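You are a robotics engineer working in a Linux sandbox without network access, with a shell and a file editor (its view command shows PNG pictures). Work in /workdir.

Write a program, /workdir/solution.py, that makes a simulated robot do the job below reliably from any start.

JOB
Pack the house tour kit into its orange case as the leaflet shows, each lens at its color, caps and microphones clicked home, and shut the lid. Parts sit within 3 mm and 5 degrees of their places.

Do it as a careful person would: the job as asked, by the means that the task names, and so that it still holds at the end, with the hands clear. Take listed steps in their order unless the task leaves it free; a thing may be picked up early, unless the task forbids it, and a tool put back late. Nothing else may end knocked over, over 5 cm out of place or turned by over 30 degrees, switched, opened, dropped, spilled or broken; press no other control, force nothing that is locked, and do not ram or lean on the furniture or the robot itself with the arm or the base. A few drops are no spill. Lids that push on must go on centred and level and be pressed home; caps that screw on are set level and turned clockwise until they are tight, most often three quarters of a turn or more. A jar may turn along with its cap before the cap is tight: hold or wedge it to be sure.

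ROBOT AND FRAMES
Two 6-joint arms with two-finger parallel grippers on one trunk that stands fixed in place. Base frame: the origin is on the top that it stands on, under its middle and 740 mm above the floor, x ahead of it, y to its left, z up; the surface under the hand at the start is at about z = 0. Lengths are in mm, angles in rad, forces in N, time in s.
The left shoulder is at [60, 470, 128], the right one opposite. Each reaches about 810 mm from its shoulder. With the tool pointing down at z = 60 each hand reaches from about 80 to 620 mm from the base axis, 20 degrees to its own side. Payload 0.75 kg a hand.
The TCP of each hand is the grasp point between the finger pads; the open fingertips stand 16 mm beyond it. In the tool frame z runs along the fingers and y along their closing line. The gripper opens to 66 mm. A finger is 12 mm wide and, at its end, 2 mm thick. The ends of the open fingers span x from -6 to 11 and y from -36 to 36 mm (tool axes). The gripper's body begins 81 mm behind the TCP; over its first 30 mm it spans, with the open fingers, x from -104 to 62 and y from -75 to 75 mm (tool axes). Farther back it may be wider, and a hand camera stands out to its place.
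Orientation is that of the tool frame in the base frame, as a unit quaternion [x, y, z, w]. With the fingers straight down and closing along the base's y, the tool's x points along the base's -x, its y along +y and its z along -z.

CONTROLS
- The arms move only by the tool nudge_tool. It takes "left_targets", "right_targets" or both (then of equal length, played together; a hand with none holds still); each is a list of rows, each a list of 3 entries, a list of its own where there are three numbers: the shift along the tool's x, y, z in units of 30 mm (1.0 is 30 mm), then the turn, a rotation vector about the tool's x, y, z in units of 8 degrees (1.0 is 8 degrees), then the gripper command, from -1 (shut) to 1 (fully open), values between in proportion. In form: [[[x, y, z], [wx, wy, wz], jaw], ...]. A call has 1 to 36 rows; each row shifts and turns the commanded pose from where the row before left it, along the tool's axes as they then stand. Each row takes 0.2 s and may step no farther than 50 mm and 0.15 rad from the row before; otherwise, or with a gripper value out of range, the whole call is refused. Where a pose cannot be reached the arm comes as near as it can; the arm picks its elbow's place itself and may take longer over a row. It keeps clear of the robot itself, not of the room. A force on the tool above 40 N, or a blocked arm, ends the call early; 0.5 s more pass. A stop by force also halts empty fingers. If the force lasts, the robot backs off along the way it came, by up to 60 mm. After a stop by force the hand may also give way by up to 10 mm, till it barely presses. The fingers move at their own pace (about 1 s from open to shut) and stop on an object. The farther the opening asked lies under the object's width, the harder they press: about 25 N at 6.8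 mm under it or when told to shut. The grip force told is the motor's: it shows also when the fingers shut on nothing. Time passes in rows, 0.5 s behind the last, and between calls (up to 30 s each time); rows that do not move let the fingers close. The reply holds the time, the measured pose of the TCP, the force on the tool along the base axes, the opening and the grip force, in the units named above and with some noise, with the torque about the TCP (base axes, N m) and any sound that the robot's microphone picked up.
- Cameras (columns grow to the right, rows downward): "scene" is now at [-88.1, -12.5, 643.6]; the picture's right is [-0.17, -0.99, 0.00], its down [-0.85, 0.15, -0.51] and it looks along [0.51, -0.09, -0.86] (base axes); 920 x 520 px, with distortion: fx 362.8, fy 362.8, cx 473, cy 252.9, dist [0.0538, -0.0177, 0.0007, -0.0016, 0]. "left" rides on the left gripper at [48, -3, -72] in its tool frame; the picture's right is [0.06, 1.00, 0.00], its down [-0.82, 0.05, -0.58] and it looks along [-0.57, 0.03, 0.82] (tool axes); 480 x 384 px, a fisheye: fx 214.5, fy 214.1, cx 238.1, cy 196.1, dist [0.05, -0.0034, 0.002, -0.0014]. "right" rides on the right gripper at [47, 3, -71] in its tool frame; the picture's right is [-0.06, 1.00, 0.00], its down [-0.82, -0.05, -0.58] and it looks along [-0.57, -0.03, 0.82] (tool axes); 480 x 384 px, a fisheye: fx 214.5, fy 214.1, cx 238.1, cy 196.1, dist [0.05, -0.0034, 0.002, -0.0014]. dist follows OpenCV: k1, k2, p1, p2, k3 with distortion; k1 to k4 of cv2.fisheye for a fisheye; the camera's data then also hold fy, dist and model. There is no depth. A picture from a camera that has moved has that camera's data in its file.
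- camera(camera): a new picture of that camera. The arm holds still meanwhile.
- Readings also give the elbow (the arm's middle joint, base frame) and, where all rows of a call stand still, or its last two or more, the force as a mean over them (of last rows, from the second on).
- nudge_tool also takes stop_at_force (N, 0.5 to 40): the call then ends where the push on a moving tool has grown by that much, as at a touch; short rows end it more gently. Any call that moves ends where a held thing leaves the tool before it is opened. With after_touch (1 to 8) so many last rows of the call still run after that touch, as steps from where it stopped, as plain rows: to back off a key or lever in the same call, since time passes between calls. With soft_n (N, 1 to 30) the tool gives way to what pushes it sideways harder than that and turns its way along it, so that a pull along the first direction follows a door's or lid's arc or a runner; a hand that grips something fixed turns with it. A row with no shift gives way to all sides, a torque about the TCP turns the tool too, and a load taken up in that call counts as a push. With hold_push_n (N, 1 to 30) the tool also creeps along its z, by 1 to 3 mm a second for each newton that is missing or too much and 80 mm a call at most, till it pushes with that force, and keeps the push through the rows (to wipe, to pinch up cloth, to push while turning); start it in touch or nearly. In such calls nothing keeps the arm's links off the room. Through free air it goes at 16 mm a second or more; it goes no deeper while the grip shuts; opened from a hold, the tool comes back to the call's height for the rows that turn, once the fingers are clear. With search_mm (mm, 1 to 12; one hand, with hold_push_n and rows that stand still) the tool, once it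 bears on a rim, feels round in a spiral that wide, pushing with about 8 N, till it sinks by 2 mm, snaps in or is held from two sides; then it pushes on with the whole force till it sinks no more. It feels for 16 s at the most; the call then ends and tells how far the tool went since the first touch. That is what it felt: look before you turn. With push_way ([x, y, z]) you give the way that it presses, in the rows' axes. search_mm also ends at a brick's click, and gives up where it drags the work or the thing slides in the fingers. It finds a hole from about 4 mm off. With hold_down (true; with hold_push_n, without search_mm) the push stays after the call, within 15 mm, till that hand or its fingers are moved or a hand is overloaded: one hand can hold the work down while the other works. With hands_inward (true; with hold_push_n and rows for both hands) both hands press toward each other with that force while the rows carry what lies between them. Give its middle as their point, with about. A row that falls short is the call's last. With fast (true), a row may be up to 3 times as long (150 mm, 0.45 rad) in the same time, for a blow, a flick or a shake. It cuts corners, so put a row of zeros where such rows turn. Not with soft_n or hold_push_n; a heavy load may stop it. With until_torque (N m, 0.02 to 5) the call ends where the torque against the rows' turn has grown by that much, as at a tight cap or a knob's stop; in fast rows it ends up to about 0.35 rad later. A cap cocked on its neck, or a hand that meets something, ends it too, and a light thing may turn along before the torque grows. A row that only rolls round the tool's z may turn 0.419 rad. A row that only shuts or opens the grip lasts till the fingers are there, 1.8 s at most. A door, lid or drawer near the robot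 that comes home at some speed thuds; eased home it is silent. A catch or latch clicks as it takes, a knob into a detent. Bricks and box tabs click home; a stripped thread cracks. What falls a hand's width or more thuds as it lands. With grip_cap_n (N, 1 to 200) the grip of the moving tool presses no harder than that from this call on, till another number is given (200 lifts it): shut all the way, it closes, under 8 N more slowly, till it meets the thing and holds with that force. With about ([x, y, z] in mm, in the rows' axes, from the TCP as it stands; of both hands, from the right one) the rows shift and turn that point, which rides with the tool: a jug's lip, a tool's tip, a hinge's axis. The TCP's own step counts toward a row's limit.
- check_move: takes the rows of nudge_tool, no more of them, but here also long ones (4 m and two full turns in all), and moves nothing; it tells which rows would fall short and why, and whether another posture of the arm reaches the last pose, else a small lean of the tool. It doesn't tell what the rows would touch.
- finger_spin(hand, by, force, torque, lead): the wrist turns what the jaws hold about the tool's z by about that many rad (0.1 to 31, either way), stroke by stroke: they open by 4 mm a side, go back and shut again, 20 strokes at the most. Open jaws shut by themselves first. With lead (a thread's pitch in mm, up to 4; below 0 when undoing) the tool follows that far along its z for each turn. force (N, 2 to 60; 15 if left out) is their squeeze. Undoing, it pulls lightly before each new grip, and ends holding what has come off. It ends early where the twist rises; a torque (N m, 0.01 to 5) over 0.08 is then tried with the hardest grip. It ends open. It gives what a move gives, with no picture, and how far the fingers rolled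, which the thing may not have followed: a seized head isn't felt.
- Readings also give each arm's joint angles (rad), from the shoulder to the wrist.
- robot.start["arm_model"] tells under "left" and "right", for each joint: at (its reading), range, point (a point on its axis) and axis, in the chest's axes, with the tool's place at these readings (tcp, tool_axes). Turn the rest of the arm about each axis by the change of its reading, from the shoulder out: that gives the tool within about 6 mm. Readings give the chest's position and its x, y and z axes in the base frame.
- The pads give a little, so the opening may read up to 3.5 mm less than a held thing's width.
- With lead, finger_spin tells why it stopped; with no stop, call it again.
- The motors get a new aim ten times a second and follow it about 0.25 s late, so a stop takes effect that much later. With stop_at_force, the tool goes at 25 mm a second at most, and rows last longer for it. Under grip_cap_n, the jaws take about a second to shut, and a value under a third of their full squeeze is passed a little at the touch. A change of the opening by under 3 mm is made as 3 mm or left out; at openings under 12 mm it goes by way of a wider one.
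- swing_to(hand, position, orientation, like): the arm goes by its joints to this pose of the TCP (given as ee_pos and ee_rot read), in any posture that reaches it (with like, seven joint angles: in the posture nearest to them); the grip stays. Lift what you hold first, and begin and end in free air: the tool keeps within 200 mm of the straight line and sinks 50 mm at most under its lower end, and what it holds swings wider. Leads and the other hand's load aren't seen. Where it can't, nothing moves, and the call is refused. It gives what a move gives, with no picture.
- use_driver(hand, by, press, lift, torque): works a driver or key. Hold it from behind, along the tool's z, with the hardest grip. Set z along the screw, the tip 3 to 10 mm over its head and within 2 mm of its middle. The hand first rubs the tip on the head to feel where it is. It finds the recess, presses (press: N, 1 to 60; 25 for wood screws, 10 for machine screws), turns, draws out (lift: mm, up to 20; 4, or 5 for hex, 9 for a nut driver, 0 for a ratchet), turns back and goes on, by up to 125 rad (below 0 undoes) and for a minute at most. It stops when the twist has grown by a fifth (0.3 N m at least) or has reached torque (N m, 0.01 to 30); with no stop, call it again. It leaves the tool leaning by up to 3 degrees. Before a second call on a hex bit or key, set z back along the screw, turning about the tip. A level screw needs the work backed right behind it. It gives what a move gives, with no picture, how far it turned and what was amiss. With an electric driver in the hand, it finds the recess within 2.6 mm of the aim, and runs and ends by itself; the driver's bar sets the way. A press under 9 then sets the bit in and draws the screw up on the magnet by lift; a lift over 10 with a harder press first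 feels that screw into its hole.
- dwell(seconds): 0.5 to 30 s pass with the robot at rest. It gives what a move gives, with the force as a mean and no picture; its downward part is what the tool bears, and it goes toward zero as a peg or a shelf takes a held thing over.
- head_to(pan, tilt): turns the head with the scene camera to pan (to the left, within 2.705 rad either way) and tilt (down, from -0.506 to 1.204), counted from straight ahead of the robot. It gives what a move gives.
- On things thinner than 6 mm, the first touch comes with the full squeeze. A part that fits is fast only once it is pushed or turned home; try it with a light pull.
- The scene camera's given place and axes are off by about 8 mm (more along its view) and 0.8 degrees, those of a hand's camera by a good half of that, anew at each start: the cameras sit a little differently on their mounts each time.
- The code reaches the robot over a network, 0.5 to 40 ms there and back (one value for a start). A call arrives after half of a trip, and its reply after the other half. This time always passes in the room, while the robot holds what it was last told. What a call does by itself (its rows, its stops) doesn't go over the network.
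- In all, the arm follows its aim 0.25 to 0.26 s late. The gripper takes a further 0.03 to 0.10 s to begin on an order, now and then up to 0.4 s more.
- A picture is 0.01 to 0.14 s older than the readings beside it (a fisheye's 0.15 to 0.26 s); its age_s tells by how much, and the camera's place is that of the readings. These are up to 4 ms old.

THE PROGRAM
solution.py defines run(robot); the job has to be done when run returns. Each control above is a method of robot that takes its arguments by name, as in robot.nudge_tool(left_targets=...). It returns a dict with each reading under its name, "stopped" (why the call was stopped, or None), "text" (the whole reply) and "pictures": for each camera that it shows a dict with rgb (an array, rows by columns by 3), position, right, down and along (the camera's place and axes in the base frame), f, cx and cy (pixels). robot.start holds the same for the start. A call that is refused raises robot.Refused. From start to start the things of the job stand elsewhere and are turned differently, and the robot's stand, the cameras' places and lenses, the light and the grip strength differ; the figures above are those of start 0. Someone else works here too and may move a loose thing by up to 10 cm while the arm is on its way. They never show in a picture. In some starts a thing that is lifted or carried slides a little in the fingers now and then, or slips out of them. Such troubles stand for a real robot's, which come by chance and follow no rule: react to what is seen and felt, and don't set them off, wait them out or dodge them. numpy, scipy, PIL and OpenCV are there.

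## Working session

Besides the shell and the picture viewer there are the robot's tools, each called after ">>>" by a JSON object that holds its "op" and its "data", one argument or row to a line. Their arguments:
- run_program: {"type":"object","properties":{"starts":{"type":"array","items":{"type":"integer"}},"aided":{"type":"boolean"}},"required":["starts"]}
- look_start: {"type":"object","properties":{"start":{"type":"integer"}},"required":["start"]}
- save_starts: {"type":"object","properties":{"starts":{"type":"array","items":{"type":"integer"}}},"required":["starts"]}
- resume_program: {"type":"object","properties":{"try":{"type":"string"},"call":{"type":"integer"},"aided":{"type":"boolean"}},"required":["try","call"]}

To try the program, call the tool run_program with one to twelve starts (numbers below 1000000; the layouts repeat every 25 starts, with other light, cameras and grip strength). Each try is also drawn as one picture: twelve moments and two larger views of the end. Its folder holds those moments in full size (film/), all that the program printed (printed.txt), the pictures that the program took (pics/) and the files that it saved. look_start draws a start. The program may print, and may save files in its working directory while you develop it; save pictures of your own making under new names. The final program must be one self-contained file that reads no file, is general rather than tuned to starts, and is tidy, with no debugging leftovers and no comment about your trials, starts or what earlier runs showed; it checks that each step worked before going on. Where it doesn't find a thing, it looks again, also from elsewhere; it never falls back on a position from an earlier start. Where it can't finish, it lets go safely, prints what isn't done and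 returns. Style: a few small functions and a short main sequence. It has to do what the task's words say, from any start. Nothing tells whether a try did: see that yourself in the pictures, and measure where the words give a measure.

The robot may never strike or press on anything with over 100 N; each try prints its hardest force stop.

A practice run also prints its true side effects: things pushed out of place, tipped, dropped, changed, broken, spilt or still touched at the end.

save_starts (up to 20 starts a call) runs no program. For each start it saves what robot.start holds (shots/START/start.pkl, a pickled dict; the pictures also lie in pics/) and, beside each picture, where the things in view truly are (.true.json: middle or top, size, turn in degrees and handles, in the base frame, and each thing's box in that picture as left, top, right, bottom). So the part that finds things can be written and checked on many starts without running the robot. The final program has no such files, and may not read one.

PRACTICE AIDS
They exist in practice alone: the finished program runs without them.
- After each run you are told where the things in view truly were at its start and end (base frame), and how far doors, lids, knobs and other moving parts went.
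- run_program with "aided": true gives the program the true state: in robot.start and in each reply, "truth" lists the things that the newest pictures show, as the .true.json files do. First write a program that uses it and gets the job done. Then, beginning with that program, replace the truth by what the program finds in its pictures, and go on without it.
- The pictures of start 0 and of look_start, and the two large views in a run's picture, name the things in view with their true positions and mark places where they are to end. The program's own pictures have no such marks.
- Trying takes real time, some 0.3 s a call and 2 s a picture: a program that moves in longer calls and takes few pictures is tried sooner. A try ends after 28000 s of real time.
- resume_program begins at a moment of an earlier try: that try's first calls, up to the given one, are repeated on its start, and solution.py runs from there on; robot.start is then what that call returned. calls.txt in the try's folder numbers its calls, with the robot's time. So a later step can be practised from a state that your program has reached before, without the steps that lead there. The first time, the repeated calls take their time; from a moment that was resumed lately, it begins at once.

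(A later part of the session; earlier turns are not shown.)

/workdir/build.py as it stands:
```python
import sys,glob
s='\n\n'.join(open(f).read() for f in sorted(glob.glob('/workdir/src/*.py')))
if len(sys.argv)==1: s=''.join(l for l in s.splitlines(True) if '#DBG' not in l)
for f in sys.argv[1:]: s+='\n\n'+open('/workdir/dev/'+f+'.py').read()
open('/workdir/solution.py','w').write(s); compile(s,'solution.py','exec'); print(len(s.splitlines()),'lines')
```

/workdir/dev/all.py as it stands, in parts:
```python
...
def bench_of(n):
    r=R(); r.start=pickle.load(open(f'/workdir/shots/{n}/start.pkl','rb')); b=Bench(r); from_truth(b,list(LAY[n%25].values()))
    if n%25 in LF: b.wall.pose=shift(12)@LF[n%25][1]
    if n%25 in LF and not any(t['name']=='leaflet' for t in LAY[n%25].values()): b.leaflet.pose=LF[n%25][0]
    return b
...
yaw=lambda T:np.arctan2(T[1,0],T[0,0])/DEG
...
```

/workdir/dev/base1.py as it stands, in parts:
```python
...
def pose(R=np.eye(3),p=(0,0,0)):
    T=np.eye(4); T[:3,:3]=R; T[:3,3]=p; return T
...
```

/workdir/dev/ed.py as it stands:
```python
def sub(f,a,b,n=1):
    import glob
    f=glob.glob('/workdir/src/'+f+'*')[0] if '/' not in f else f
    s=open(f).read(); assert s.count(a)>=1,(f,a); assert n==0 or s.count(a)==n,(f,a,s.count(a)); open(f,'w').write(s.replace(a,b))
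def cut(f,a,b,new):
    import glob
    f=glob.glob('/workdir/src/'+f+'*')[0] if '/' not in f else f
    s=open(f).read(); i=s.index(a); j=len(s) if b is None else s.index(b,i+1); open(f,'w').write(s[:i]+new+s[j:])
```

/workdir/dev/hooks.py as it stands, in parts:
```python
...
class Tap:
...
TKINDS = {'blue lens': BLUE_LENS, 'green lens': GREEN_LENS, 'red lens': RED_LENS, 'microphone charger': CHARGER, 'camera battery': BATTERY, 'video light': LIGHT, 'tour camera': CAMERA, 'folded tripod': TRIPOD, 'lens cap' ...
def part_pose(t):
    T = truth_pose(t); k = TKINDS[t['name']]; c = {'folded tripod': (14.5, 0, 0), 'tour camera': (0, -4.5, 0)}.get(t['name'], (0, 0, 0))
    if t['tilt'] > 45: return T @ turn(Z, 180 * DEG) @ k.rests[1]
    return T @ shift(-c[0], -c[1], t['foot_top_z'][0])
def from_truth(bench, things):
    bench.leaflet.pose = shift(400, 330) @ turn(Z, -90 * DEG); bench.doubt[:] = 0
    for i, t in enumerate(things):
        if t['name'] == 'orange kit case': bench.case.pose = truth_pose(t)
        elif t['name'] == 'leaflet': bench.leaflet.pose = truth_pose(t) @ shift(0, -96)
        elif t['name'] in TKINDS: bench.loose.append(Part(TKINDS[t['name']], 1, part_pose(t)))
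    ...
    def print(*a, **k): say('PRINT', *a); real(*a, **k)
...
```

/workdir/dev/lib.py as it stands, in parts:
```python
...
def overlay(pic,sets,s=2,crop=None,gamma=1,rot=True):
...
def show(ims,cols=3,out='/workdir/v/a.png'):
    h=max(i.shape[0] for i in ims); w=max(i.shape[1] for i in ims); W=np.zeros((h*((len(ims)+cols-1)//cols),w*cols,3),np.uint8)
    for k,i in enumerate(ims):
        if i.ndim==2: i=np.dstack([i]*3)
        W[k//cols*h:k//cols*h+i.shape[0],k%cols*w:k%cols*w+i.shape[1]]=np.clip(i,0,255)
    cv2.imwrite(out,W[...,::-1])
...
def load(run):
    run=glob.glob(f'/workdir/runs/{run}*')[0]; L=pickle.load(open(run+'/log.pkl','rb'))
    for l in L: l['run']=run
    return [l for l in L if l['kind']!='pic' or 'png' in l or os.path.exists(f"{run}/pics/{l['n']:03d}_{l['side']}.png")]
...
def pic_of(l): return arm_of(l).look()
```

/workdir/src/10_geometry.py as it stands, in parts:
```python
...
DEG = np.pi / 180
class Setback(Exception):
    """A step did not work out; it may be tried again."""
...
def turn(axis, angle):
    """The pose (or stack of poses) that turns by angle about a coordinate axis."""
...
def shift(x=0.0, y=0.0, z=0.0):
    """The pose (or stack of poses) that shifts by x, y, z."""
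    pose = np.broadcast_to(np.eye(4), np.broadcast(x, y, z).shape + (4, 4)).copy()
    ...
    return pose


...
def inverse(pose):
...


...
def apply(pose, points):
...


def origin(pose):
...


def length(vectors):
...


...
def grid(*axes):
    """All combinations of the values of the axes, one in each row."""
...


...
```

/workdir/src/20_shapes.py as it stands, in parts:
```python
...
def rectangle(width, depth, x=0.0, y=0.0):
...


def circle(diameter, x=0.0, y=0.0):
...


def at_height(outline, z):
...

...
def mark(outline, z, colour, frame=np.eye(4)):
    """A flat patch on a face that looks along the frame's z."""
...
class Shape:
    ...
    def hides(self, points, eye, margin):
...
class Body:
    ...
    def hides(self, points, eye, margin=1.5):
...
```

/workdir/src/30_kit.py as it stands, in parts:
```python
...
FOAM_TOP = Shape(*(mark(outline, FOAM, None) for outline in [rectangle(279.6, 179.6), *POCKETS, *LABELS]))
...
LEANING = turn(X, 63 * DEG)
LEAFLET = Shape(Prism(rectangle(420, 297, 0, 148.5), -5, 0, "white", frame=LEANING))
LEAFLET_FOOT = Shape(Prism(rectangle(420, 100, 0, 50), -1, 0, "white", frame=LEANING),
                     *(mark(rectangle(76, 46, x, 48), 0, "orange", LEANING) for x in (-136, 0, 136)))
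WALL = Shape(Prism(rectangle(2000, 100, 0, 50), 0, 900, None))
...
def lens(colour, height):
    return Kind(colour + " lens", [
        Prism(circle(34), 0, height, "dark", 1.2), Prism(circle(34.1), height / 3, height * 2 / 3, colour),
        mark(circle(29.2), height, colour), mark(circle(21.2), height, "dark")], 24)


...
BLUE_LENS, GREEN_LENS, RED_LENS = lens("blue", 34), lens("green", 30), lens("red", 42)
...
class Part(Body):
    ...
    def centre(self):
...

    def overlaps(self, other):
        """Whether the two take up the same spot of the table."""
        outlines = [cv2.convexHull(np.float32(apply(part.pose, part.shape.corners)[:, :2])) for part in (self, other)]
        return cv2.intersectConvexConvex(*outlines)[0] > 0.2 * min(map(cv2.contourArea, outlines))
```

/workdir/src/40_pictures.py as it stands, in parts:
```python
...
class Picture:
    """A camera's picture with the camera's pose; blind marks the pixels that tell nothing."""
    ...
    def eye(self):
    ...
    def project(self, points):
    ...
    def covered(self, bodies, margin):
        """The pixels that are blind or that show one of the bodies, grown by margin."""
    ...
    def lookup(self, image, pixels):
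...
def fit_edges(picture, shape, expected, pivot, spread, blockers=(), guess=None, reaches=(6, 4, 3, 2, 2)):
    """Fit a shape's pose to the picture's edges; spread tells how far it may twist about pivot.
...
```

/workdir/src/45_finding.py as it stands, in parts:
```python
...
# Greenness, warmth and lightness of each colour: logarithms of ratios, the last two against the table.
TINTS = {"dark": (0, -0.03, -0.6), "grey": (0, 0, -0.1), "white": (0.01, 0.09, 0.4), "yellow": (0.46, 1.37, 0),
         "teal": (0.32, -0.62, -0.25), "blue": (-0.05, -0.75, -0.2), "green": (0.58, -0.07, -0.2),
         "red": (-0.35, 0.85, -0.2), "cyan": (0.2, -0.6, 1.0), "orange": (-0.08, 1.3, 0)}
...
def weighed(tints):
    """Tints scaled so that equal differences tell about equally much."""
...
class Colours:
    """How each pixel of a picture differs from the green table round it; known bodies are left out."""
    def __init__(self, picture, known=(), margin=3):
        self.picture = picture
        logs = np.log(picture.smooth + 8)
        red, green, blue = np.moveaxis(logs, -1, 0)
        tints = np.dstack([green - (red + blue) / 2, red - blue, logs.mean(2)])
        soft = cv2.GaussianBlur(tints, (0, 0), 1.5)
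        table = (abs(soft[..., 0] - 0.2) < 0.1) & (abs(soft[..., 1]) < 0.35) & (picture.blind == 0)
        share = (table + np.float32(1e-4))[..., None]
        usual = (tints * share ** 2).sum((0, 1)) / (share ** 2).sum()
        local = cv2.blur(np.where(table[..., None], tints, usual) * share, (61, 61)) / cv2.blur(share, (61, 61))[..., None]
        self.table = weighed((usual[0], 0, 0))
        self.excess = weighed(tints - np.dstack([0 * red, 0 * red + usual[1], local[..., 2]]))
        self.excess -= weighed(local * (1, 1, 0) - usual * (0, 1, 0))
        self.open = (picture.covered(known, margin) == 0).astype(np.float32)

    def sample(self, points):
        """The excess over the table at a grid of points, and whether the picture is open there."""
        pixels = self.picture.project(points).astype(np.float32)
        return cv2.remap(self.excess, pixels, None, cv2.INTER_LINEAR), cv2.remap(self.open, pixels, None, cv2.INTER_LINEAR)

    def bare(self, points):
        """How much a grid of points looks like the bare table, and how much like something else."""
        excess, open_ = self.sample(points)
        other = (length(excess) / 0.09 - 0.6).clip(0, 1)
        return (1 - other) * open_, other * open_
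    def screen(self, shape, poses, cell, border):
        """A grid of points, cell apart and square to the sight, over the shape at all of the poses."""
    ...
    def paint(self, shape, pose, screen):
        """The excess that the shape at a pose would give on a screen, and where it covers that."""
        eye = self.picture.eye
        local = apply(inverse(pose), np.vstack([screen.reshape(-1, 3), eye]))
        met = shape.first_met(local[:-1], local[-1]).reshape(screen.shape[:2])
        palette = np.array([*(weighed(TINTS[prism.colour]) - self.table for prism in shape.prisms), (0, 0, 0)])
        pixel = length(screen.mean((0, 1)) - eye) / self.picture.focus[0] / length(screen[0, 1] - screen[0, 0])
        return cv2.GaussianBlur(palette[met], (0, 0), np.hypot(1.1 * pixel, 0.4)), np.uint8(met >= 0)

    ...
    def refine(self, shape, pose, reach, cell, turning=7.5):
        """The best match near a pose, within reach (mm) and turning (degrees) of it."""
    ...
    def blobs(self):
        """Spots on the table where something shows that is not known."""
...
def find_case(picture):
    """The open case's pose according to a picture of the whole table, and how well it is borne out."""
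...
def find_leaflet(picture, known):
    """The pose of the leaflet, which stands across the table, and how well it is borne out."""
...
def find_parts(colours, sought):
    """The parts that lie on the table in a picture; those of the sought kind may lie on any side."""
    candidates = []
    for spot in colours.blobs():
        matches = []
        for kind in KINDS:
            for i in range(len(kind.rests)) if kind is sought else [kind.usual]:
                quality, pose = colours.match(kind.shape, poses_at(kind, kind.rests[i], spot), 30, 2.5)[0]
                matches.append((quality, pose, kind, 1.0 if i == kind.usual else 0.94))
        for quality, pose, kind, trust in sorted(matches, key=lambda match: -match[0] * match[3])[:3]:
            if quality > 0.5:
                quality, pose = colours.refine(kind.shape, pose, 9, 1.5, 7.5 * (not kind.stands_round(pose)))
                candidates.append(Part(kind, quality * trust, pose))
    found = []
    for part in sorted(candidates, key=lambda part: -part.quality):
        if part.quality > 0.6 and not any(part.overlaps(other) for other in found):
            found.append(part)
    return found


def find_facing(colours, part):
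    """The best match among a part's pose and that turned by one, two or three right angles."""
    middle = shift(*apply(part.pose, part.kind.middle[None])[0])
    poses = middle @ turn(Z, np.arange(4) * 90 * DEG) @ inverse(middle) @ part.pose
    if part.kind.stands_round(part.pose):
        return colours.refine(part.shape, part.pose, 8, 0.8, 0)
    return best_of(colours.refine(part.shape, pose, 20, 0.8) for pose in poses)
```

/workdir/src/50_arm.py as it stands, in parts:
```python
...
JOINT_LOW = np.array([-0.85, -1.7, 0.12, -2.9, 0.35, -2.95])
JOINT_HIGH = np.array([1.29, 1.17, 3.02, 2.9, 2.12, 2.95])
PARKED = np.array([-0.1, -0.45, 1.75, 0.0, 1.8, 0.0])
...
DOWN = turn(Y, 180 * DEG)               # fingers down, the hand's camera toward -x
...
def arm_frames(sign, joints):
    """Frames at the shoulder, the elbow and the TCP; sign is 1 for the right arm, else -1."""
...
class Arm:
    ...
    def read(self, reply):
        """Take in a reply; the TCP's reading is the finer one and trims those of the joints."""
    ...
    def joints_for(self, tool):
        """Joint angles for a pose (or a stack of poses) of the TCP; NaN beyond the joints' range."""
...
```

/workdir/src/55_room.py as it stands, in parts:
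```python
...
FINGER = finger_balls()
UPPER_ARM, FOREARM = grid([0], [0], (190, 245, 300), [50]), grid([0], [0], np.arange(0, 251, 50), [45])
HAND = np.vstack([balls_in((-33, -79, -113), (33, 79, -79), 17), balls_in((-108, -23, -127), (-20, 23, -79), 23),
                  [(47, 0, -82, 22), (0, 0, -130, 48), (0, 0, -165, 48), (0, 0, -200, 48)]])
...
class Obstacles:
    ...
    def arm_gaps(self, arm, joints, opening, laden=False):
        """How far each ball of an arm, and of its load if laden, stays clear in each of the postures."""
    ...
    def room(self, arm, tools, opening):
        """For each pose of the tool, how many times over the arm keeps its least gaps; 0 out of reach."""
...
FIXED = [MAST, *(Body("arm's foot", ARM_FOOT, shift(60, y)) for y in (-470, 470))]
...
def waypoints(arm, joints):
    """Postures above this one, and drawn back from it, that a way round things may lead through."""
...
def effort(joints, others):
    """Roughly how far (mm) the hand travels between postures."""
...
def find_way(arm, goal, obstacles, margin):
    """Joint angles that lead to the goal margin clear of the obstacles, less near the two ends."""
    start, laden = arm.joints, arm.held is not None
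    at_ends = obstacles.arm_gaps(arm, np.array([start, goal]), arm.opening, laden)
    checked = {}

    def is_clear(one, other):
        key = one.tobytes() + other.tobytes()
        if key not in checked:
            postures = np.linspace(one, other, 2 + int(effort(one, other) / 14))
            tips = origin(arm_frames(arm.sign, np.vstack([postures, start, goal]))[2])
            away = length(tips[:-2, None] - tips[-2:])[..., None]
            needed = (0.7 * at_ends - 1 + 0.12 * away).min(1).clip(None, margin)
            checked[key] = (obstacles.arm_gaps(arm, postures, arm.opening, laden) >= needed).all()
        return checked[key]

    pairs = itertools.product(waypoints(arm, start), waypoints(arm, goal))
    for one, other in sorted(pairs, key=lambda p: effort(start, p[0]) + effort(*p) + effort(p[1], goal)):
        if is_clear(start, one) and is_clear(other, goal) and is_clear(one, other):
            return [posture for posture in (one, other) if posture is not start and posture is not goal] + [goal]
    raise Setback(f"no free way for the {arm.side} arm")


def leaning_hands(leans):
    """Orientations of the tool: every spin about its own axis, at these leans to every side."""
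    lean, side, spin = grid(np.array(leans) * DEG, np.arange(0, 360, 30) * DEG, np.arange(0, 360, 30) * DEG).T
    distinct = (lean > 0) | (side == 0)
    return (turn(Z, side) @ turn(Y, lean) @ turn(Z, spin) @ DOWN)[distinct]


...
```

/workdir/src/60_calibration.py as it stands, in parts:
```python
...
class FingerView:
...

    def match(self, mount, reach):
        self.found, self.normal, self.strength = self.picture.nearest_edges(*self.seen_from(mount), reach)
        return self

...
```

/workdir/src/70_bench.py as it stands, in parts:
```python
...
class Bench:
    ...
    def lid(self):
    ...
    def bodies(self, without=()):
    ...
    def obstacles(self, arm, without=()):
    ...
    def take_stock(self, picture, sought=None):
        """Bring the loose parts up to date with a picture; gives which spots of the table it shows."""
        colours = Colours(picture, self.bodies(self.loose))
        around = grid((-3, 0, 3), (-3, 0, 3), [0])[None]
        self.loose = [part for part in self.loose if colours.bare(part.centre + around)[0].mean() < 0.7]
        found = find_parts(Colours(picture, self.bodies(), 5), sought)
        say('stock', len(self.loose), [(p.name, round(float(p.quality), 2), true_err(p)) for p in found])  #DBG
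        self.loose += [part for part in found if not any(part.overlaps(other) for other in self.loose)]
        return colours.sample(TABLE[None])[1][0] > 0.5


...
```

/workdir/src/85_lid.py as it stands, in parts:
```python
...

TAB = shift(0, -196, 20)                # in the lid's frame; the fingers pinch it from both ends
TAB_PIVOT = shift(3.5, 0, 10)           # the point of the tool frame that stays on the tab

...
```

```bash
cd /workdir; cat > /tmp/e.py <<'E'
exec(open('/workdir/dev/ed.py').read())
cut('55','''    pairs = itertools.product(waypoints''','def leaning_hands','''    def step_out(joints):
        steps = shift(*grid((-35, 0, 35), (-35, 0, 35), (35, 0)).T) @ arm_frames(arm.sign, joints)[2]
        postures = np.vstack([arm.joints_for(steps), joints + 0.15 * (PARKED - joints) * (0, 1, 1, 1, 1, 0)])
        postures = postures[~np.isnan(postures).any(1)]
        crowding = np.exp(-obstacles.arm_gaps(arm, postures, arm.opening, laden) / 12).sum(1)
        return next((posture for posture in postures[crowding.argsort()] if is_clear(joints, posture)), joints)

    outward, inward = [start], [goal]
    for _ in range(6):
        first, last = outward[-1], inward[0]
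        pairs = itertools.product(waypoints(arm, first), waypoints(arm, last))
        for one, other in sorted(pairs, key=lambda p: effort(first, p[0]) + effort(*p) + effort(p[1], last)):
            if is_clear(first, one) and is_clear(other, last) and is_clear(one, other):
                way = np.array([*outward, one, other, *inward])
                return way[1:][np.diff(way, axis=0).any(1) | (np.arange(len(way) - 1) == len(way) - 2)]
        outward, inward = [*outward, step_out(first)], [step_out(last), *inward]
    raise Setback(f"no free way for the {arm.side} arm")


''')
sub('55','''                way = np.array([*outward, one, other, *inward])
                return way[1:][np.diff(way, axis=0).any(1) | (np.arange(len(way) - 1) == len(way) - 2)]
''','''                way = [*outward, one, other, *inward]
                return [posture for posture, after in zip(way[1:], way[2:]) if (posture != after).any()] + [goal]
''')
E
python3 /tmp/e.py; cat > /tmp/a.py <<'E'
exec(open('/workdir/dev/all.py').read())
balls=np.vstack([UPPER_ARM,FOREARM,HAND,FINGER,FINGER])
for n in (4,13,21):
    b=bench_of(n); b.loose=[]; print(n,origin(b.case.pose),yaw(b.case.pose))
    for ang in (105,60,30,15,3):
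        b.lid_angle=ang*DEG; tab=origin(b.lid.pose@TAB); s=f' {ang} {tab.round()}'
        for a in b.arms:
            for sp in (90,-90):
                T=b.case.pose@turn(X,np.arange(-75,76,7.5)*DEG)@turn(Z,sp*DEG)@DOWN; T[:,:3,3]=tab; T=T@inverse(TAB_PIVOT)
                r=b.obstacles(a).room(a,T,62); ok=~np.isnan(a.joints_for(T)).any(1)
                s+=' '+a.side[0]+''.join('-' if not o else 'x' if v<.25 else str(int(v)) for v,o in zip(r,ok))
        print(s)
E
export OMP_NUM_THREADS=1; python3 /tmp/a.py > /tmp/p0 & python3 dev/plantest.py 0 3 4 5 16 19 21 22 24; wait; cat /tmp/p0
```

```text
0  tri:L0>0 cam:R0>0 lig:R0>0 bat:R15>15 bat:R30>30 blu:L30>30 gre:L15>15 red:L15>15 cap:L15>15 cap:L15>15 cap:L15>15 cha:R15>15 mic:R30>30R45>45R15>15 mic:FAIL lid:r15>8 dq0.05 5
3  tri:L15>15L0>0 cam:R30>30 lig:R0>0R15>15 bat:R15>15 bat:R0>0 blu:L15>15 gre:L15>15 red:L15>15 cap:L45>45L0>0 cap:L30>30 cap:L15>15 cha:R15>15 mic:R45>45 mic:R45>45R45>45 lid:r68>75 dq0.14 9
4  tri:L0>0 cam:R30>30R0>0 lig:R15>15 bat:R30>30 bat:R15>15 blu:L15>15 gre:L30>30 red:L45>45 cap:L15>15 cap:L30>30 cap:L30>30 cha:R15>15 mic:R45>45R30>30 mic:R30>30R45>45R30>30 lid:FAIL 8
5  tri:L15>15R30>30 cam:R0>0 lig:R0>0 bat:R30>30 blu:L0>0 gre:L15>15 red:L0>0 cap:L0>0 cap:L0>0 cap:L0>0 cha:R15>15 mic:R45>45R15>15 mic:R0>0R45>45R15>15 lid:l52>30 dq0.12 6
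16  tri:L0>0 cam:R45>45R0>0 lig:R0>0 bat:R15>15 bat:R0>0 blu:L45>45 gre:L15>15 red:L30>30 cap:R15>15 cap:L15>15 cap:L30>30 cha:R0>0 mic:R15>15R45>45 mic:R45>45R45>45 lid:r23>0 dq0.06 5
19  tri:L15>15 cam:R30>30 lig:R15>15L30>30 bat:R30>30L30>30 bat:L15>15 blu:L30>30 gre:L30>30 red:L45>45 cap:L45>45 cap:L30>30 cap:L15>15 cha:R15>15 mic:R30>30R45>45 mic:R45>45R0>0 lid:l38>8 dq0.11 14
21  tri:L0>0 cam:R0>0 lig:R0>0 bat:R15>15 bat:R15>15 blu:L15>15 gre:L30>30 red:L15>15 cap:L30>30 cap:L15>15 cap:L15>15 cha:R15>15 mic:R30>30R45>45R15>15 mic:R45>45R15>15 lid:FAIL 5
22  tri:L15>15 cam:R0>0 lig:R15>15 bat:R30>30 bat:R30>30 blu:L30>30R30>30 gre:L30>30R15>15 red:L30>30R15>15 cap:L45>45R15>15 cap:L45>45R15>15 cap:L15>15 cha:R0>0 mic:R30>30R45>45 mic:R15>15R45>45R0>0 lid:r30>52 dq0.12 15
24  tri:L15>15 cam:R15>15 lig:R0>0 bat:R30>30 bat:R15>15 blu:L60>60L15>15 gre:L15>15 red:L45>45L15>15 cap:L45>45L15>15 cap:L15>15 cap:L15>15 cha:R0>0 mic:R45>45 mic:R45>45R0>0 lid:r45>37 dq0.11 13
4 [206.  29.   0.] -80.0
 105 [367.  57. 220.] l----------211111111-- l---------221111111--- r---------------111--- r---------------11----
 60 [218.  31. 216.] lxxx012111111--------- lxx122111111---------- r----------1---------- r----------1----------
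 30 [140.  17. 151.] lxxxxxxx01------------ lxxxxxx122------------ r---xxxx0------------- r---xxx12-------------
 15 [116.  13. 106.] lxxxxxxxx------------- lxxxxxxxx------------- rxxxxxxx-------------- rxxxxxxx--------------
 3 [106.  11.  66.] lxxxxxxx-------------- lxxxxxxx-------------- rxxxxxxx-------------- rxxxxxxx--------------
13 [245. -51.   0.] -92.0
 105 [408. -57. 220.] l-----------------110- l-----------------1xx- r-----------111111110x r-----------1111111xxx
 60 [257. -51. 216.] l--------------------- l--------------------- r-----21111112-------- r-----11111112--------
 30 [178. -49. 151.] l------x01------------ l------122------------ rxxxxxxx0121---------- rxxxxxx1221-----------
 15 [154. -48. 106.] l-xxxxxxxx------------ l-xxxxxxx------------- rxxxxxxxxx0----------- rxxxxxxxx1------------
 3 [143. -47.  66.] l-xxxxxxx------------- l-xxxxxxx------------- rxxxxxxxxx------------ rxxxxxxxxx------------
21 [243.  -3.   0.] -78.0
 105 [402.  31. 220.] l-------------1111110x l-------------11111xxx r--------------111110x r--------------1111xxx
 60 [255.  -0. 216.] lxxx0121111112-------- lxx1221111111--------- r---------1112-------- r---------1112--------
 30 [178. -17. 151.] lxxxxxxx012----------- lxxxxxx1221----------- r---xxxx012----------- r---xxx1221-----------
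 15 [154. -22. 106.] lxxxxxxxxx------------ lxxxxxxxx1------------ r-xxxxxxxx------------ r-xxxxxxx1------------
 3 [144. -24.  66.] lxxxxxxxxx------------ lxxxxxxxx------------- rxxxxxxxxx------------ rxxxxxxxxx------------
```

```bash
cd /workdir; cat > /tmp/e.py <<'E'
exec(open('/workdir/dev/ed.py').read())
sub('50','JOINT_HIGH = np.array([1.29,','JOINT_HIGH = np.array([1.31,')
sub('85','shift(0, -196, 20)','shift(0, -197, 20)')
sub('85','shift(3.5, 0, 10)  ','shift(3.5, 0, 11)  ')
E
python3 /tmp/e.py; python3 build.py hooks; cat > /tmp/a.py <<'E'
exec(open('/workdir/dev/all.py').read())
VERBOSE=1
for r in ('014','016'):
    L=load(r); s=[l for l in L if l['kind']=='scene'][0]; p=Picture(dict(s['shot'],rgb=cv2.imdecode(s['png'],1))); b=bench_of(7); tr=b.loose; b.loose=[]; true=b.case.pose
    t0=time.time(); q,seen=find_case(p); print(q,origin(seen)-origin(true),time.time()-t0); b.case.pose=seen
    lf,sh=find_leaflet(p,[*FIXED,b.case,b.lid]); print(sh,origin(lf)-origin(b.leaflet.pose),time.time()-t0); b.leaflet.pose=lf; b.case.pose=true
    seen,sh=fit_edges(p,FOAM_TOP,true,p.pose,(8,8,10,.014,.014,.014),[b.lid],seen,(3,2,2)); p.pose=true@inverse(seen)@p.pose
    v=b.take_stock(p); print(sh,v.mean(),time.time()-t0)
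    for f in b.loose:
        t=min(tr,key=lambda t:length(t.centre-f.centre)); print(f.name,t.name==f.name,round(f.quality,2),(f.centre-t.centre).round(),round(yaw(f.pose@inverse(t.pose))),end=' | ')
    print()
E
python3 /tmp/a.py
```

```text
1773 lines
0.900194 [ 2.66 14.65  0.  ] 0.7183902263641357
0.42395437262357416 [ 9.67 40.71  0.  ] 1.5466110706329346
[0] stock 0 [('cap', 0.98, ''), ('cap', 0.96, ''), ('cap', 0.96, ''), ('tripod', 0.94, ''), ('battery', 0.94, ''), ('microphone', 0.9, ''), ('battery', 0.89, ''), ('camera', 0.88, ''), ('microphone', 0.88, ''), ('charger', 0.86, ''), ('red lens', 0.84, ''), ('blue lens', 0.84, ''), ('light', 0.82, ''), ('charger', 0.77, ''), ('charger', 0.76, ''), ('red lens', 0.76, ''), ('microphone', 0.75, ''), ('red lens', 0.75, ''), ('red lens', 0.73, ''), ('red lens', 0.73, ''), ('red lens', 0.73, ''), ('red lens', 0.72, ''), ('red lens', 0.69, ''), ('battery', 0.67, ''), ('red lens', 0.66, ''), ('battery', 0.65, ''), ('battery', 0.65, ''), ('blue lens', 0.64, ''), ('charger', 0.63, ''), ('battery', 0.63, ''), ('battery', 0.63, ''), ('red lens', 0.63, ''), ('charger', 0.63, ''), ('red lens', 0.62, ''), ('battery', 0.62, ''), ('battery', 0.62, ''), ('battery', 0.61, ''), ('battery', 0.61, '')]
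0.9005704971475142 0.6542792792792793 14.331873416900635
cap True 0.98 [-3. -0.  0.] -15 | cap True 0.96 [-2. -0.  0.] -173 | cap True 0.96 [-1.  1.  0.] 72 | tripod True 0.94 [-3.  1.  0.] 0 | battery True 0.94 [-2.  2.  0.] 2 | microphone True 0.9 [ 1. -2.  0.] 5 | battery True 0.89 [-1. -0.  0.] 180 | camera True 0.88 [ 3. -2.  0.] -1 | microphone True 0.88 [ 3. -0.  0.] -2 | charger True 0.86 [ 3. -1.  0.] 178 | red lens True 0.84 [0. 0. 0.] -171 | blue lens True 0.84 [-1.  1.  0.] -142 | light True 0.82 [2. 0. 0.] 1 | charger True 0.77 [  39. -198.    0.] 55 | charger True 0.76 [-101. -201.    0.] 53 | red lens False 0.76 [ 118. -192.    8.] 55 | microphone False 0.75 [ 40. -10. -14.] 112 | red lens False 0.75 [ 63. 219.   7.] -85 | red lens False 0.73 [ 29. 208.  15.] -15 | red lens False 0.73 [ 148. -316.    1.] 2 | red lens False 0.73 [ 11. 218.   7.] -85 | red lens False 0.72 [ 248. -187.    8.] 55 | red lens False 0.69 [-40. 210.  15.] -15 | battery False 0.67 [-220.  -53.   13.] 157 | red lens False 0.66 [-164.   33.    4.] -142 | battery False 0.65 [-221.   25.   13.] 0 | battery False 0.65 [-203.  -47.   -1.] -14 | blue lens False 0.64 [ -40. -193.    4.] 55 | charger False 0.63 [ 78. 219.   7.] -15 | battery False 0.63 [-220.   42.   13.] 163 | battery False 0.63 [-165.    2.    3.] 15 | red lens True 0.63 [-202. -181.    0.] -171 | charger True 0.63 [ 163. -213.    0.] 128 | red lens False 0.62 [-219.  -24.   14.] 0 | battery False 0.62 [-54. 275.  14.] 112 | battery False 0.62 [-221.   98.   13.] 165 | battery False 0.61 [-220.  147.   13.] 165 | battery False 0.61 [-165.  -52.    3.] -122 | 
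0.8984877 [-9.51 17.    0.  ] 0.7077069282531738
0.36952380952380953 [-6.18 41.78  0.  ] 1.5463042259216309
[0] stock 0 [('battery', 0.98, ''), ('battery', 0.98, ''), ('charger', 0.94, ''), ('cap', 0.94, ''), ('cap', 0.94, ''), ('camera', 0.94, ''), ('tripod', 0.94, ''), ('cap', 0.93, ''), ('microphone', 0.91, ''), ('microphone', 0.91, ''), ('light', 0.9, ''), ('red lens', 0.85, ''), ('blue lens', 0.85, ''), ('microphone', 0.8, ''), ('red lens', 0.72, ''), ('red lens', 0.71, ''), ('red lens', 0.7, ''), ('red lens', 0.7, ''), ('red lens', 0.7, ''), ('red lens', 0.69, ''), ('red lens', 0.69, ''), ('red lens', 0.67, ''), ('red lens', 0.66, ''), ('red lens', 0.66, ''), ('red lens', 0.65, ''), ('red lens', 0.64, ''), ('red lens', 0.64, ''), ('red lens', 0.64, ''), ('red lens', 0.63, ''), ('red lens', 0.62, ''), ('battery', 0.62, ''), ('battery', 0.61, '')]
0.8353708231458843 0.6452702702702703 13.594204664230347
battery True 0.98 [ 3. -1.  0.] 9 | battery True 0.98 [-1. -1.  0.] -173 | charger True 0.94 [ 3. -2.  0.] 178 | cap True 0.94 [-2. -0.  0.] -173 | cap True 0.94 [-4. -2.  0.] -15 | camera True 0.94 [ 2. -2.  0.] -1 | tripod True 0.94 [-3.  1.  0.] -2 | cap True 0.93 [-2. -1.  0.] 72 | microphone True 0.91 [ 1. -2.  0.] -2 | microphone True 0.91 [-0. -1.  0.] 5 | light True 0.9 [-0. -0.  0.] 3 | red lens True 0.85 [-1. -1.  0.] -171 | blue lens True 0.85 [-1. -2.  0.] -142 | microphone False 0.8 [ 36. -11. -14.] -80 | red lens False 0.72 [-219.  -28.   14.] 0 | red lens False 0.71 [-219.   -3.   14.] 0 | red lens False 0.7 [-164.   78.    4.] -142 | red lens False 0.7 [-221.   26.   14.] 0 | red lens False 0.7 [ 18. 205.  15.] -15 | red lens False 0.69 [-164.   53.    4.] -142 | red lens True 0.69 [-203.  -39.    0.] -171 | red lens False 0.67 [ 118. -194.    8.] 55 |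 red lens False 0.66 [ 167. -322.    1.] 2 | red lens False 0.66 [-220.   67.   14.] 0 | red lens True 0.65 [-204.   13.    0.] -171 | red lens False 0.64 [ 61. 207.  15.] -15 | red lens False 0.64 [ 251. -192.    8.] 55 | red lens False 0.64 [-220.  169.   14.] 0 | red lens False 0.63 [ 43. 214.   7.] -85 | red lens True 0.62 [-203. -202.    0.] -171 | battery False 0.62 [-39. 204.  14.] -15 | battery False 0.61 [-44. 213.   6.] 80 | 
```

```bash
cd /workdir; cat > /tmp/e.py <<'E'
exec(open('/workdir/dev/ed.py').read())
sub('45','''        self.open = (picture.covered(known, margin) == 0).astype(np.float32)
''','''        self.open = (picture.covered(known, margin) == 0).astype(np.float32)
        self.table_pixels = np.uint8(table)

    def within_table(self):
        """Leave out all that lies beyond the table's edges."""
        outlines = cv2.findContours(cv2.erode(self.table_pixels, np.ones((7, 7))), cv2.RETR_EXTERNAL, cv2.CHAIN_APPROX_SIMPLE)[0]
        large = [outline for outline in outlines if cv2.contourArea(outline) > 2000]
        inside = np.zeros_like(self.open)
        self.open *= cv2.fillConvexPoly(inside, cv2.convexHull(np.vstack(large)), 1) if large else inside
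        return self
''')
sub('70','find_parts(Colours(picture, self.bodies(), 5), sought)','find_parts(Colours(picture, self.bodies(), 5).within_table(), sought)')
E
python3 /tmp/e.py; cat > dev/scenetest.py <<'E'
exec(open('/workdir/dev/all.py').read())
ims=[]
for r in sys.argv[1:]:
    L=load(r); n=int(L[0]['run'].split('start')[-1]); s=[l for l in L if l['kind']=='scene'][0]; p=Picture(dict(s['shot'],rgb=cv2.imdecode(s['png'],1))); b=bench_of(n%25); true=b.case.pose; b.loose=[]
    if s['truth']: lf=b.leaflet.pose; from_truth(b,s['truth'])
    else: b=bench_of(n%25)
    tr=b.loose; b.loose=[]
    t0=time.time(); q,seen=find_case(p); print(n,round(q,2),(origin(seen)-origin(true)).round(),end=' '); b.case.pose=seen
    lf,sh=find_leaflet(p,[*FIXED,b.case,b.lid]); print(round(sh,2),(origin(lf)-origin(b.leaflet.pose)).round(),round(yaw(lf)-yaw(b.leaflet.pose)),end=' '); b.leaflet.pose=lf; b.case.pose=true
    seen,sh=fit_edges(p,FOAM_TOP,true,p.pose,(8,8,10,.014,.014,.014),[b.lid],seen,(3,2,2)); p.pose=true@inverse(seen)@p.pose
    v=b.take_stock(p); print(round(sh,2),round(time.time()-t0),'s',end=' ')
    ok=[]
    for f in b.loose:
        t=min(tr,key=lambda t:length(t.centre-f.centre)); d=length(t.centre-f.centre)
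        if t.name==f.name and d<8: ok.append(t)
        else: print('| BAD',f.name,t.name,round(f.quality,2),f.centre.round(),round(d),end=' ')
    print('| missed',[(t.name,t.centre.round()) for t in tr if t not in ok],len(ok))
    ims.append(overlay(p,[np.vstack([apply(f.pose,f.shape.edges[::2,:3]) for f in b.loose]),apply(lf,LEAFLET.edges[::3,:3])],1.5))
show(ims[:2],1)
E
python3 dev/scenetest.py 014 016
```

```text
7 0.9 [ 3. 15.  0.] 0.42 [10. 41.  0.] -1 0.9 9 s | BAD microphone light 0.75 [ 289. -220.    7.] 44 | missed [('green lens', array([158., 310.,  15.]))] 13
57 0.9 [-10.  17.   0.] 0.37 [-6. 42.  0.] 0 0.84 9 s | BAD microphone light 0.8 [ 285. -221.    7.] 40 | missed [('green lens', array([158., 310.,  15.]))] 13
```

View /workdir/v/a.png

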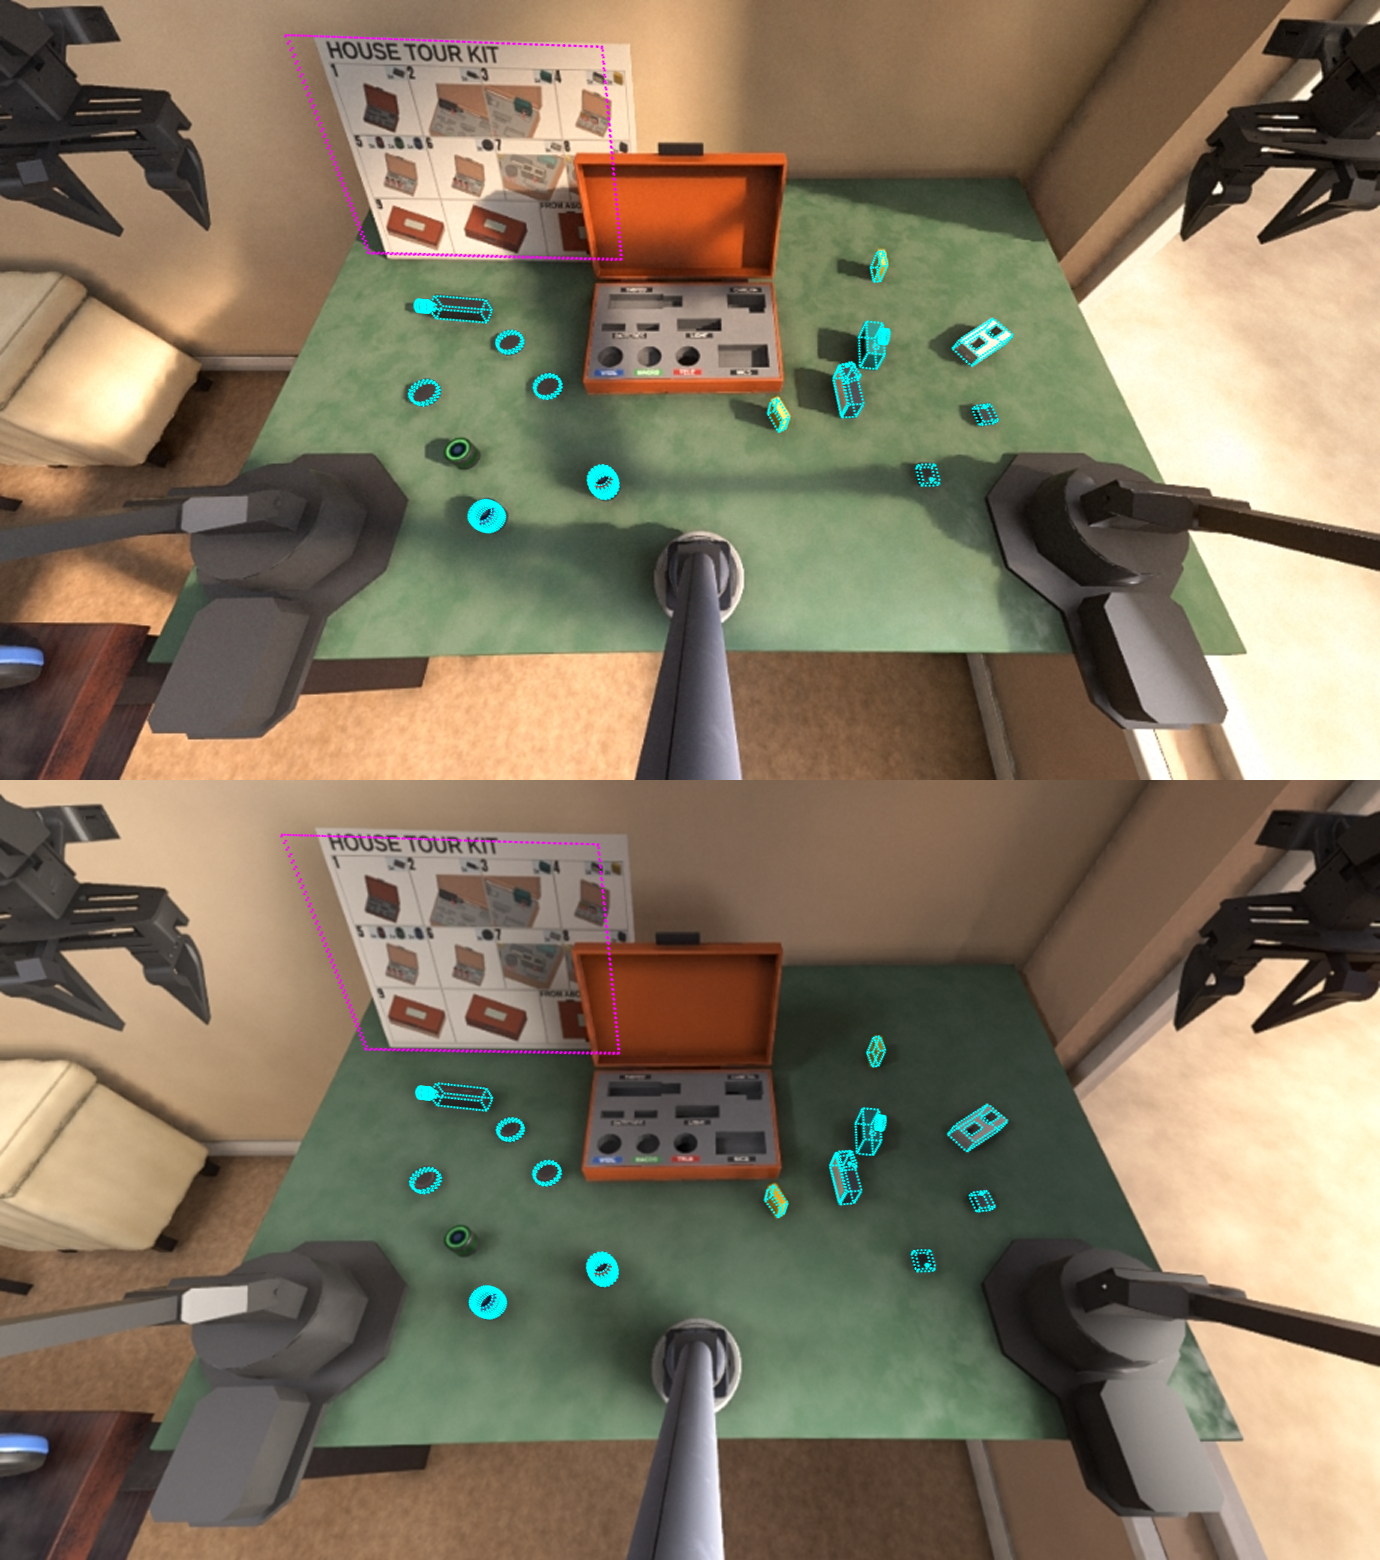

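```bash
cd /workdir; cat > /tmp/a.py <<'E'
exec(open('/workdir/dev/all.py').read())
ims=[]
for r in ('014','016'):
    L=load(r); s=[l for l in L if l['kind']=='scene'][0]; p=Picture(dict(s['shot'],rgb=cv2.imdecode(s['png'],1))); b=bench_of(7); tr=b.loose; b.loose=[]; true=b.case.pose
    q,seen=find_case(p); seen,sh=fit_edges(p,FOAM_TOP,true,p.pose,(8,8,10,.014,.014,.014),[b.lid],seen,(3,2,2)); p.pose=true@inverse(seen)@p.pose
    G=grid(np.arange(320,-21,-1.),np.arange(-240,241,1.),[0])[:,[1,0,2]]; P=apply(b.leaflet.pose@LEANING,G).reshape(341,481,3)
    ims.append(cv2.remap(p.rgb,p.project(P).astype(np.float32),None,1))
    c=Colours(p,b.bodies(),5).within_table(); g=[t for t in tr if t.kind is GREEN_LENS][0]
    print(min(length(s-g.centre) for s in c.blobs()),len(c.blobs()),c.refine(g.shape,g.pose,9,1.5,0)[0])
    sc=c.screen(g.shape,g.pose[None],1,10); ex,_=c.sample(sc); tp,_=c.paint(g.shape,g.pose,sc)
    ims.append(cv2.resize(np.vstack([np.hstack([128+e[...,k]*500 for k in range(3)]) for e in (ex,tp)]),None,fx=2.4,fy=2.4,interpolation=0))
show(ims,2)
E
python3 /tmp/a.py
```

```text
12.041594578792296 23 0.19746475
12.041594578792296 23 0.22596723
```

View /workdir/v/a.png

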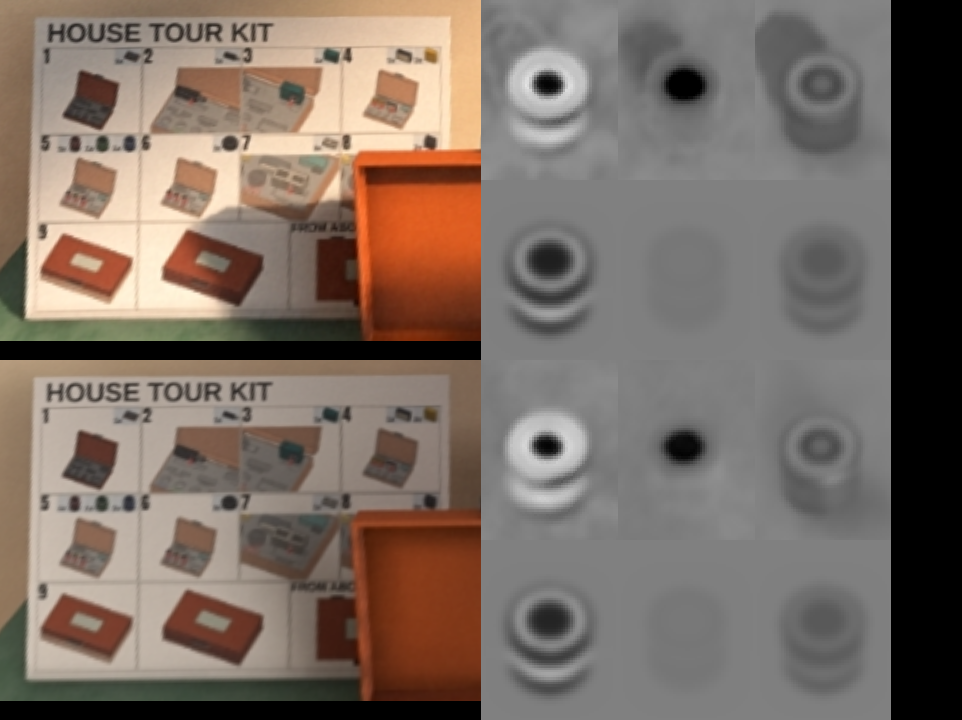

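```bash
cd /workdir; cat > /tmp/a.py <<'E'
exec(open('/workdir/dev/all.py').read())
L=load('016'); ims=[]; b=bench_of(7)
for name in ('blue lens','green lens','red lens'):
    l=[l for l in L if l['kind']=='pic' and l['tag']==name][0]; p=pic_of(l); t=[t for t in l['truth'] if t['name']==name][0]; pose=part_pose(t); k=TKINDS[name]
    pose,sh=fit_edges(p,k.shape,pose,pose,(3,3,.3,.003,.003,0)); ims.append(overlay(p,[],4,(origin(pose)+(0,0,20),50)))
    logs=np.log(p.smooth+8); r,g,bl=np.moveaxis(logs,-1,0); T=np.dstack([g-(r+bl)/2,r-bl,logs.mean(2)])
    tab=np.median(p.lookup(T,p.project(apply(pose,at_height(circle(90),0)))),0); print(name,sh,tab)
    for d in (2,8,12,16,19,23,26,32): print(d,np.median(p.lookup(T,p.project(apply(pose,at_height(circle(d),k.size[2])))),0)-tab*(0,1,1),end=' ')
    print()
show(ims,3)
E
python3 /tmp/a.py
```

```text
blue lens 0.5059523809523809 [ 0.2  -0.05  4.69]
2 [-0.03 -0.69 -0.51] 8 [-0.   -0.75 -1.25] 12 [-0.01 -0.79 -1.34] 16 [ 0.   -0.85 -1.26] 19 [ 0.03 -1.08 -1.24] 23 [ 0.   -1.1  -0.82] 26 [ 0.01 -1.09 -0.87] 32 [ 0.05 -0.01 -0.05] 
green lens 0.3804347826086957 [ 0.19 -0.04  4.7 ]
2 [-0.05 -0.64 -0.58] 8 [-0.07 -0.63 -1.11] 12 [-0.05 -0.65 -1.21] 16 [-0.03 -0.53 -1.04] 19 [ 0.46 -0.41 -1.03] 23 [ 0.55 -0.14 -1.14] 26 [ 0.14 -0.08 -0.56] 32 [ 0.19 -0.01 -0.06] 
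red lens 0.49714285714285716 [ 0.18 -0.04  4.66]
2 [-0.03 -0.71 -0.48] 8 [-0.03 -0.72 -0.95] 12 [-0.03 -0.73 -1.24] 16 [-0.07 -0.68 -1.21] 19 [-0.4   0.03 -1.1 ] 23 [-0.54  1.21 -0.76] 26 [-0.54  0.92 -0.73] 32 [ 0.02  0.05 -0.16] 
```

View /workdir/v/a.png

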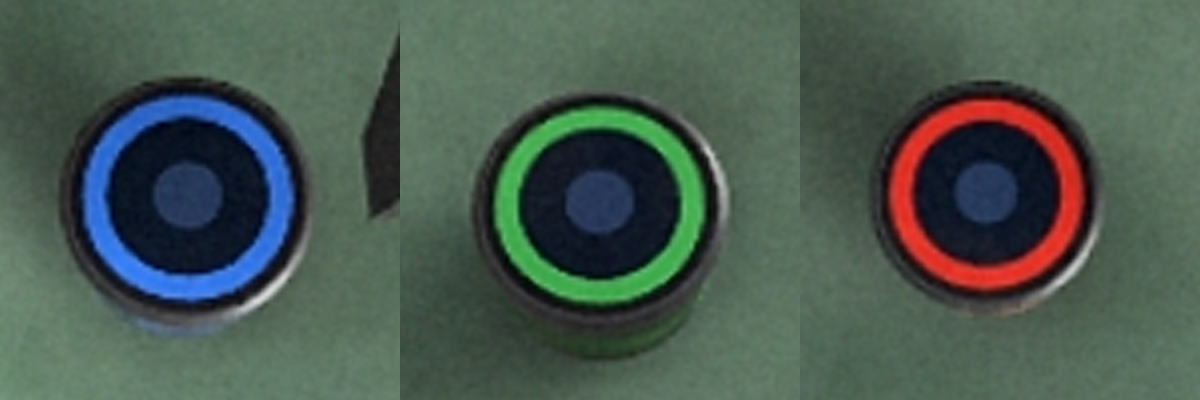

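```bash
cd /workdir; cat > /tmp/e.py <<'E'
exec(open('/workdir/dev/ed.py').read())
cut('45','TINTS = {','Match =','''TINTS = {"dark": (0, -0.03, -0.7), "grey": (0, 0, -0.1), "white": (0.01, 0.09, 0.4), "yellow": (0.46, 1.37, 0),
         "teal": (0.32, -0.62, -0.25), "blue": (0.05, -1.3, -0.1), "green": (0.78, -0.07, -0.15),
         "red": (-0.55, 1.6, -0.4), "cyan": (0.2, -0.8, 0.6), "orange": (-0.08, 1.3, 0),
         "glass": (-0.03, -0.75, -1.2), "navy": (-0.06, -0.7, -0.4)}
TO_TINTS = np.float32([(-0.5, 1, -0.5), (1, 0, -1), (1 / 3, 1 / 3, 1 / 3)]).T       # from log red, green, blue
''')
sub('45','''        logs = np.log(picture.smooth + 8)
        red, green, blue = np.moveaxis(logs, -1, 0)
        tints = np.dstack([green - (red + blue) / 2, red - blue, logs.mean(2)])
''','''        tints = np.log(picture.smooth + 8) @ TO_TINTS
''')
sub('45','''        self.table = weighed((usual[0], 0, 0))
        self.excess = weighed(tints - np.dstack([0 * red, 0 * red + usual[1], local[..., 2]]))
''','''        self.table = (usual[0], 0, 0)
        self.excess = weighed(tints - usual * (0, 1, 0) - local * (0, 0, 1))
''')
cut('45','        palette = np.array','    def match','''        palette = np.exp(np.array([*(TINTS[prism.colour] for prism in shape.prisms), self.table]) @ inverse(TO_TINTS))
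        pixel = length(screen.mean((0, 1)) - eye) / self.picture.focus[0] / length(screen[0, 1] - screen[0, 0])
        blurred = cv2.GaussianBlur(palette[met], (0, 0), np.hypot(1.1 * pixel, 0.4))
        return weighed(np.log(blurred) @ TO_TINTS) - weighed(self.table), np.uint8(met >= 0)

''')
sub('30','mark(circle(21.2), height, "dark")], 24)','mark(circle(21.2), height, "glass"), mark(circle(9.5), height, "navy")], 24)')
sub('30','''*(mark(rectangle(76, 46, x, 48), 0, "orange", LEANING) for x in (-136, 0, 136)))''','''*(mark(rectangle(78, 48, x, 52), 0, "orange", LEANING) for x in (-153, -27, 122)))''')
cut('45','''    found = []
    for part in sorted''','def find_facing','''    found = []
    for part in sorted(candidates, key=lambda part: -part.quality - 0.002 * part.kind.size.max()):
        if part.quality > 0.6 and not any(part.overlaps(other, colours.picture.eye) for other in found):
            found.append(part)
    return found


''')
cut('30','    def overlaps',None,'''    def overlaps(self, other, eye):
        """Whether the two take up the same spot of the table, or of a picture taken from the eye."""
        outlines = [cv2.convexHull(np.float32(apply(part.pose, part.shape.corners)[:, :2])) for part in (self, other)]
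        return (cv2.intersectConvexConvex(*outlines)[0] > 0.2 * min(map(cv2.contourArea, outlines))
                or other.hides(self.centre[None], eye)[0] or self.hides(other.centre[None], eye)[0])
''')
sub('70','part.overlaps(other)','part.overlaps(other, picture.eye)')
E
python3 /tmp/e.py; sed -i 's/    ok=\[\]/    ok=[]; print([round(float(f.quality),2) for f in b.loose if "lens" in f.name],round(min(f.quality for f in b.loose),2),end=" ")/' dev/scenetest.py; python3 dev/scenetest.py 014 015 016; python3 build.py hooks
```

```text
7 0.91 [ 3. 15.  0.] 0.61 [ 9. 23.  0.] -1 0.9 10 s [0.96, 0.92, 0.89] 0.82 | missed [] 14
32 0.92 [9. 4. 0.] 0.54 [21. 13.  0.] -1 0.72 13 s [0.97, 0.93, 0.91] 0.68 | BAD charger charger 0.94 [ 340. -436.   13.] 12 | BAD battery battery 0.99 [ 491. -303.   20.] 9 | BAD camera camera 0.91 [ 327. -266.   21.] 9 | BAD microphone microphone 0.93 [ 130. -307.    7.] 8 | BAD microphone microphone 0.91 [ 219. -411.    7.] 11 | BAD charger tripod 0.75 [520. 459.  13.] 144 | BAD charger tripod 0.68 [524. 288.  13.] 156 | missed [('charger', array([ 338., -425.,   13.])), ('battery', array([ 487., -295.,   20.])), ('camera', array([ 325., -258.,   21.])), ('microphone', array([ 132., -299.,    7.])), ('microphone', array([ 219., -400.,    7.]))] 9
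57 0.91 [-10.  17.   0.] 0.58 [-6. 18.  0.] 0 0.84 10 s [0.96, 0.93, 0.9] 0.89 | missed [] 14
1784 lines
```

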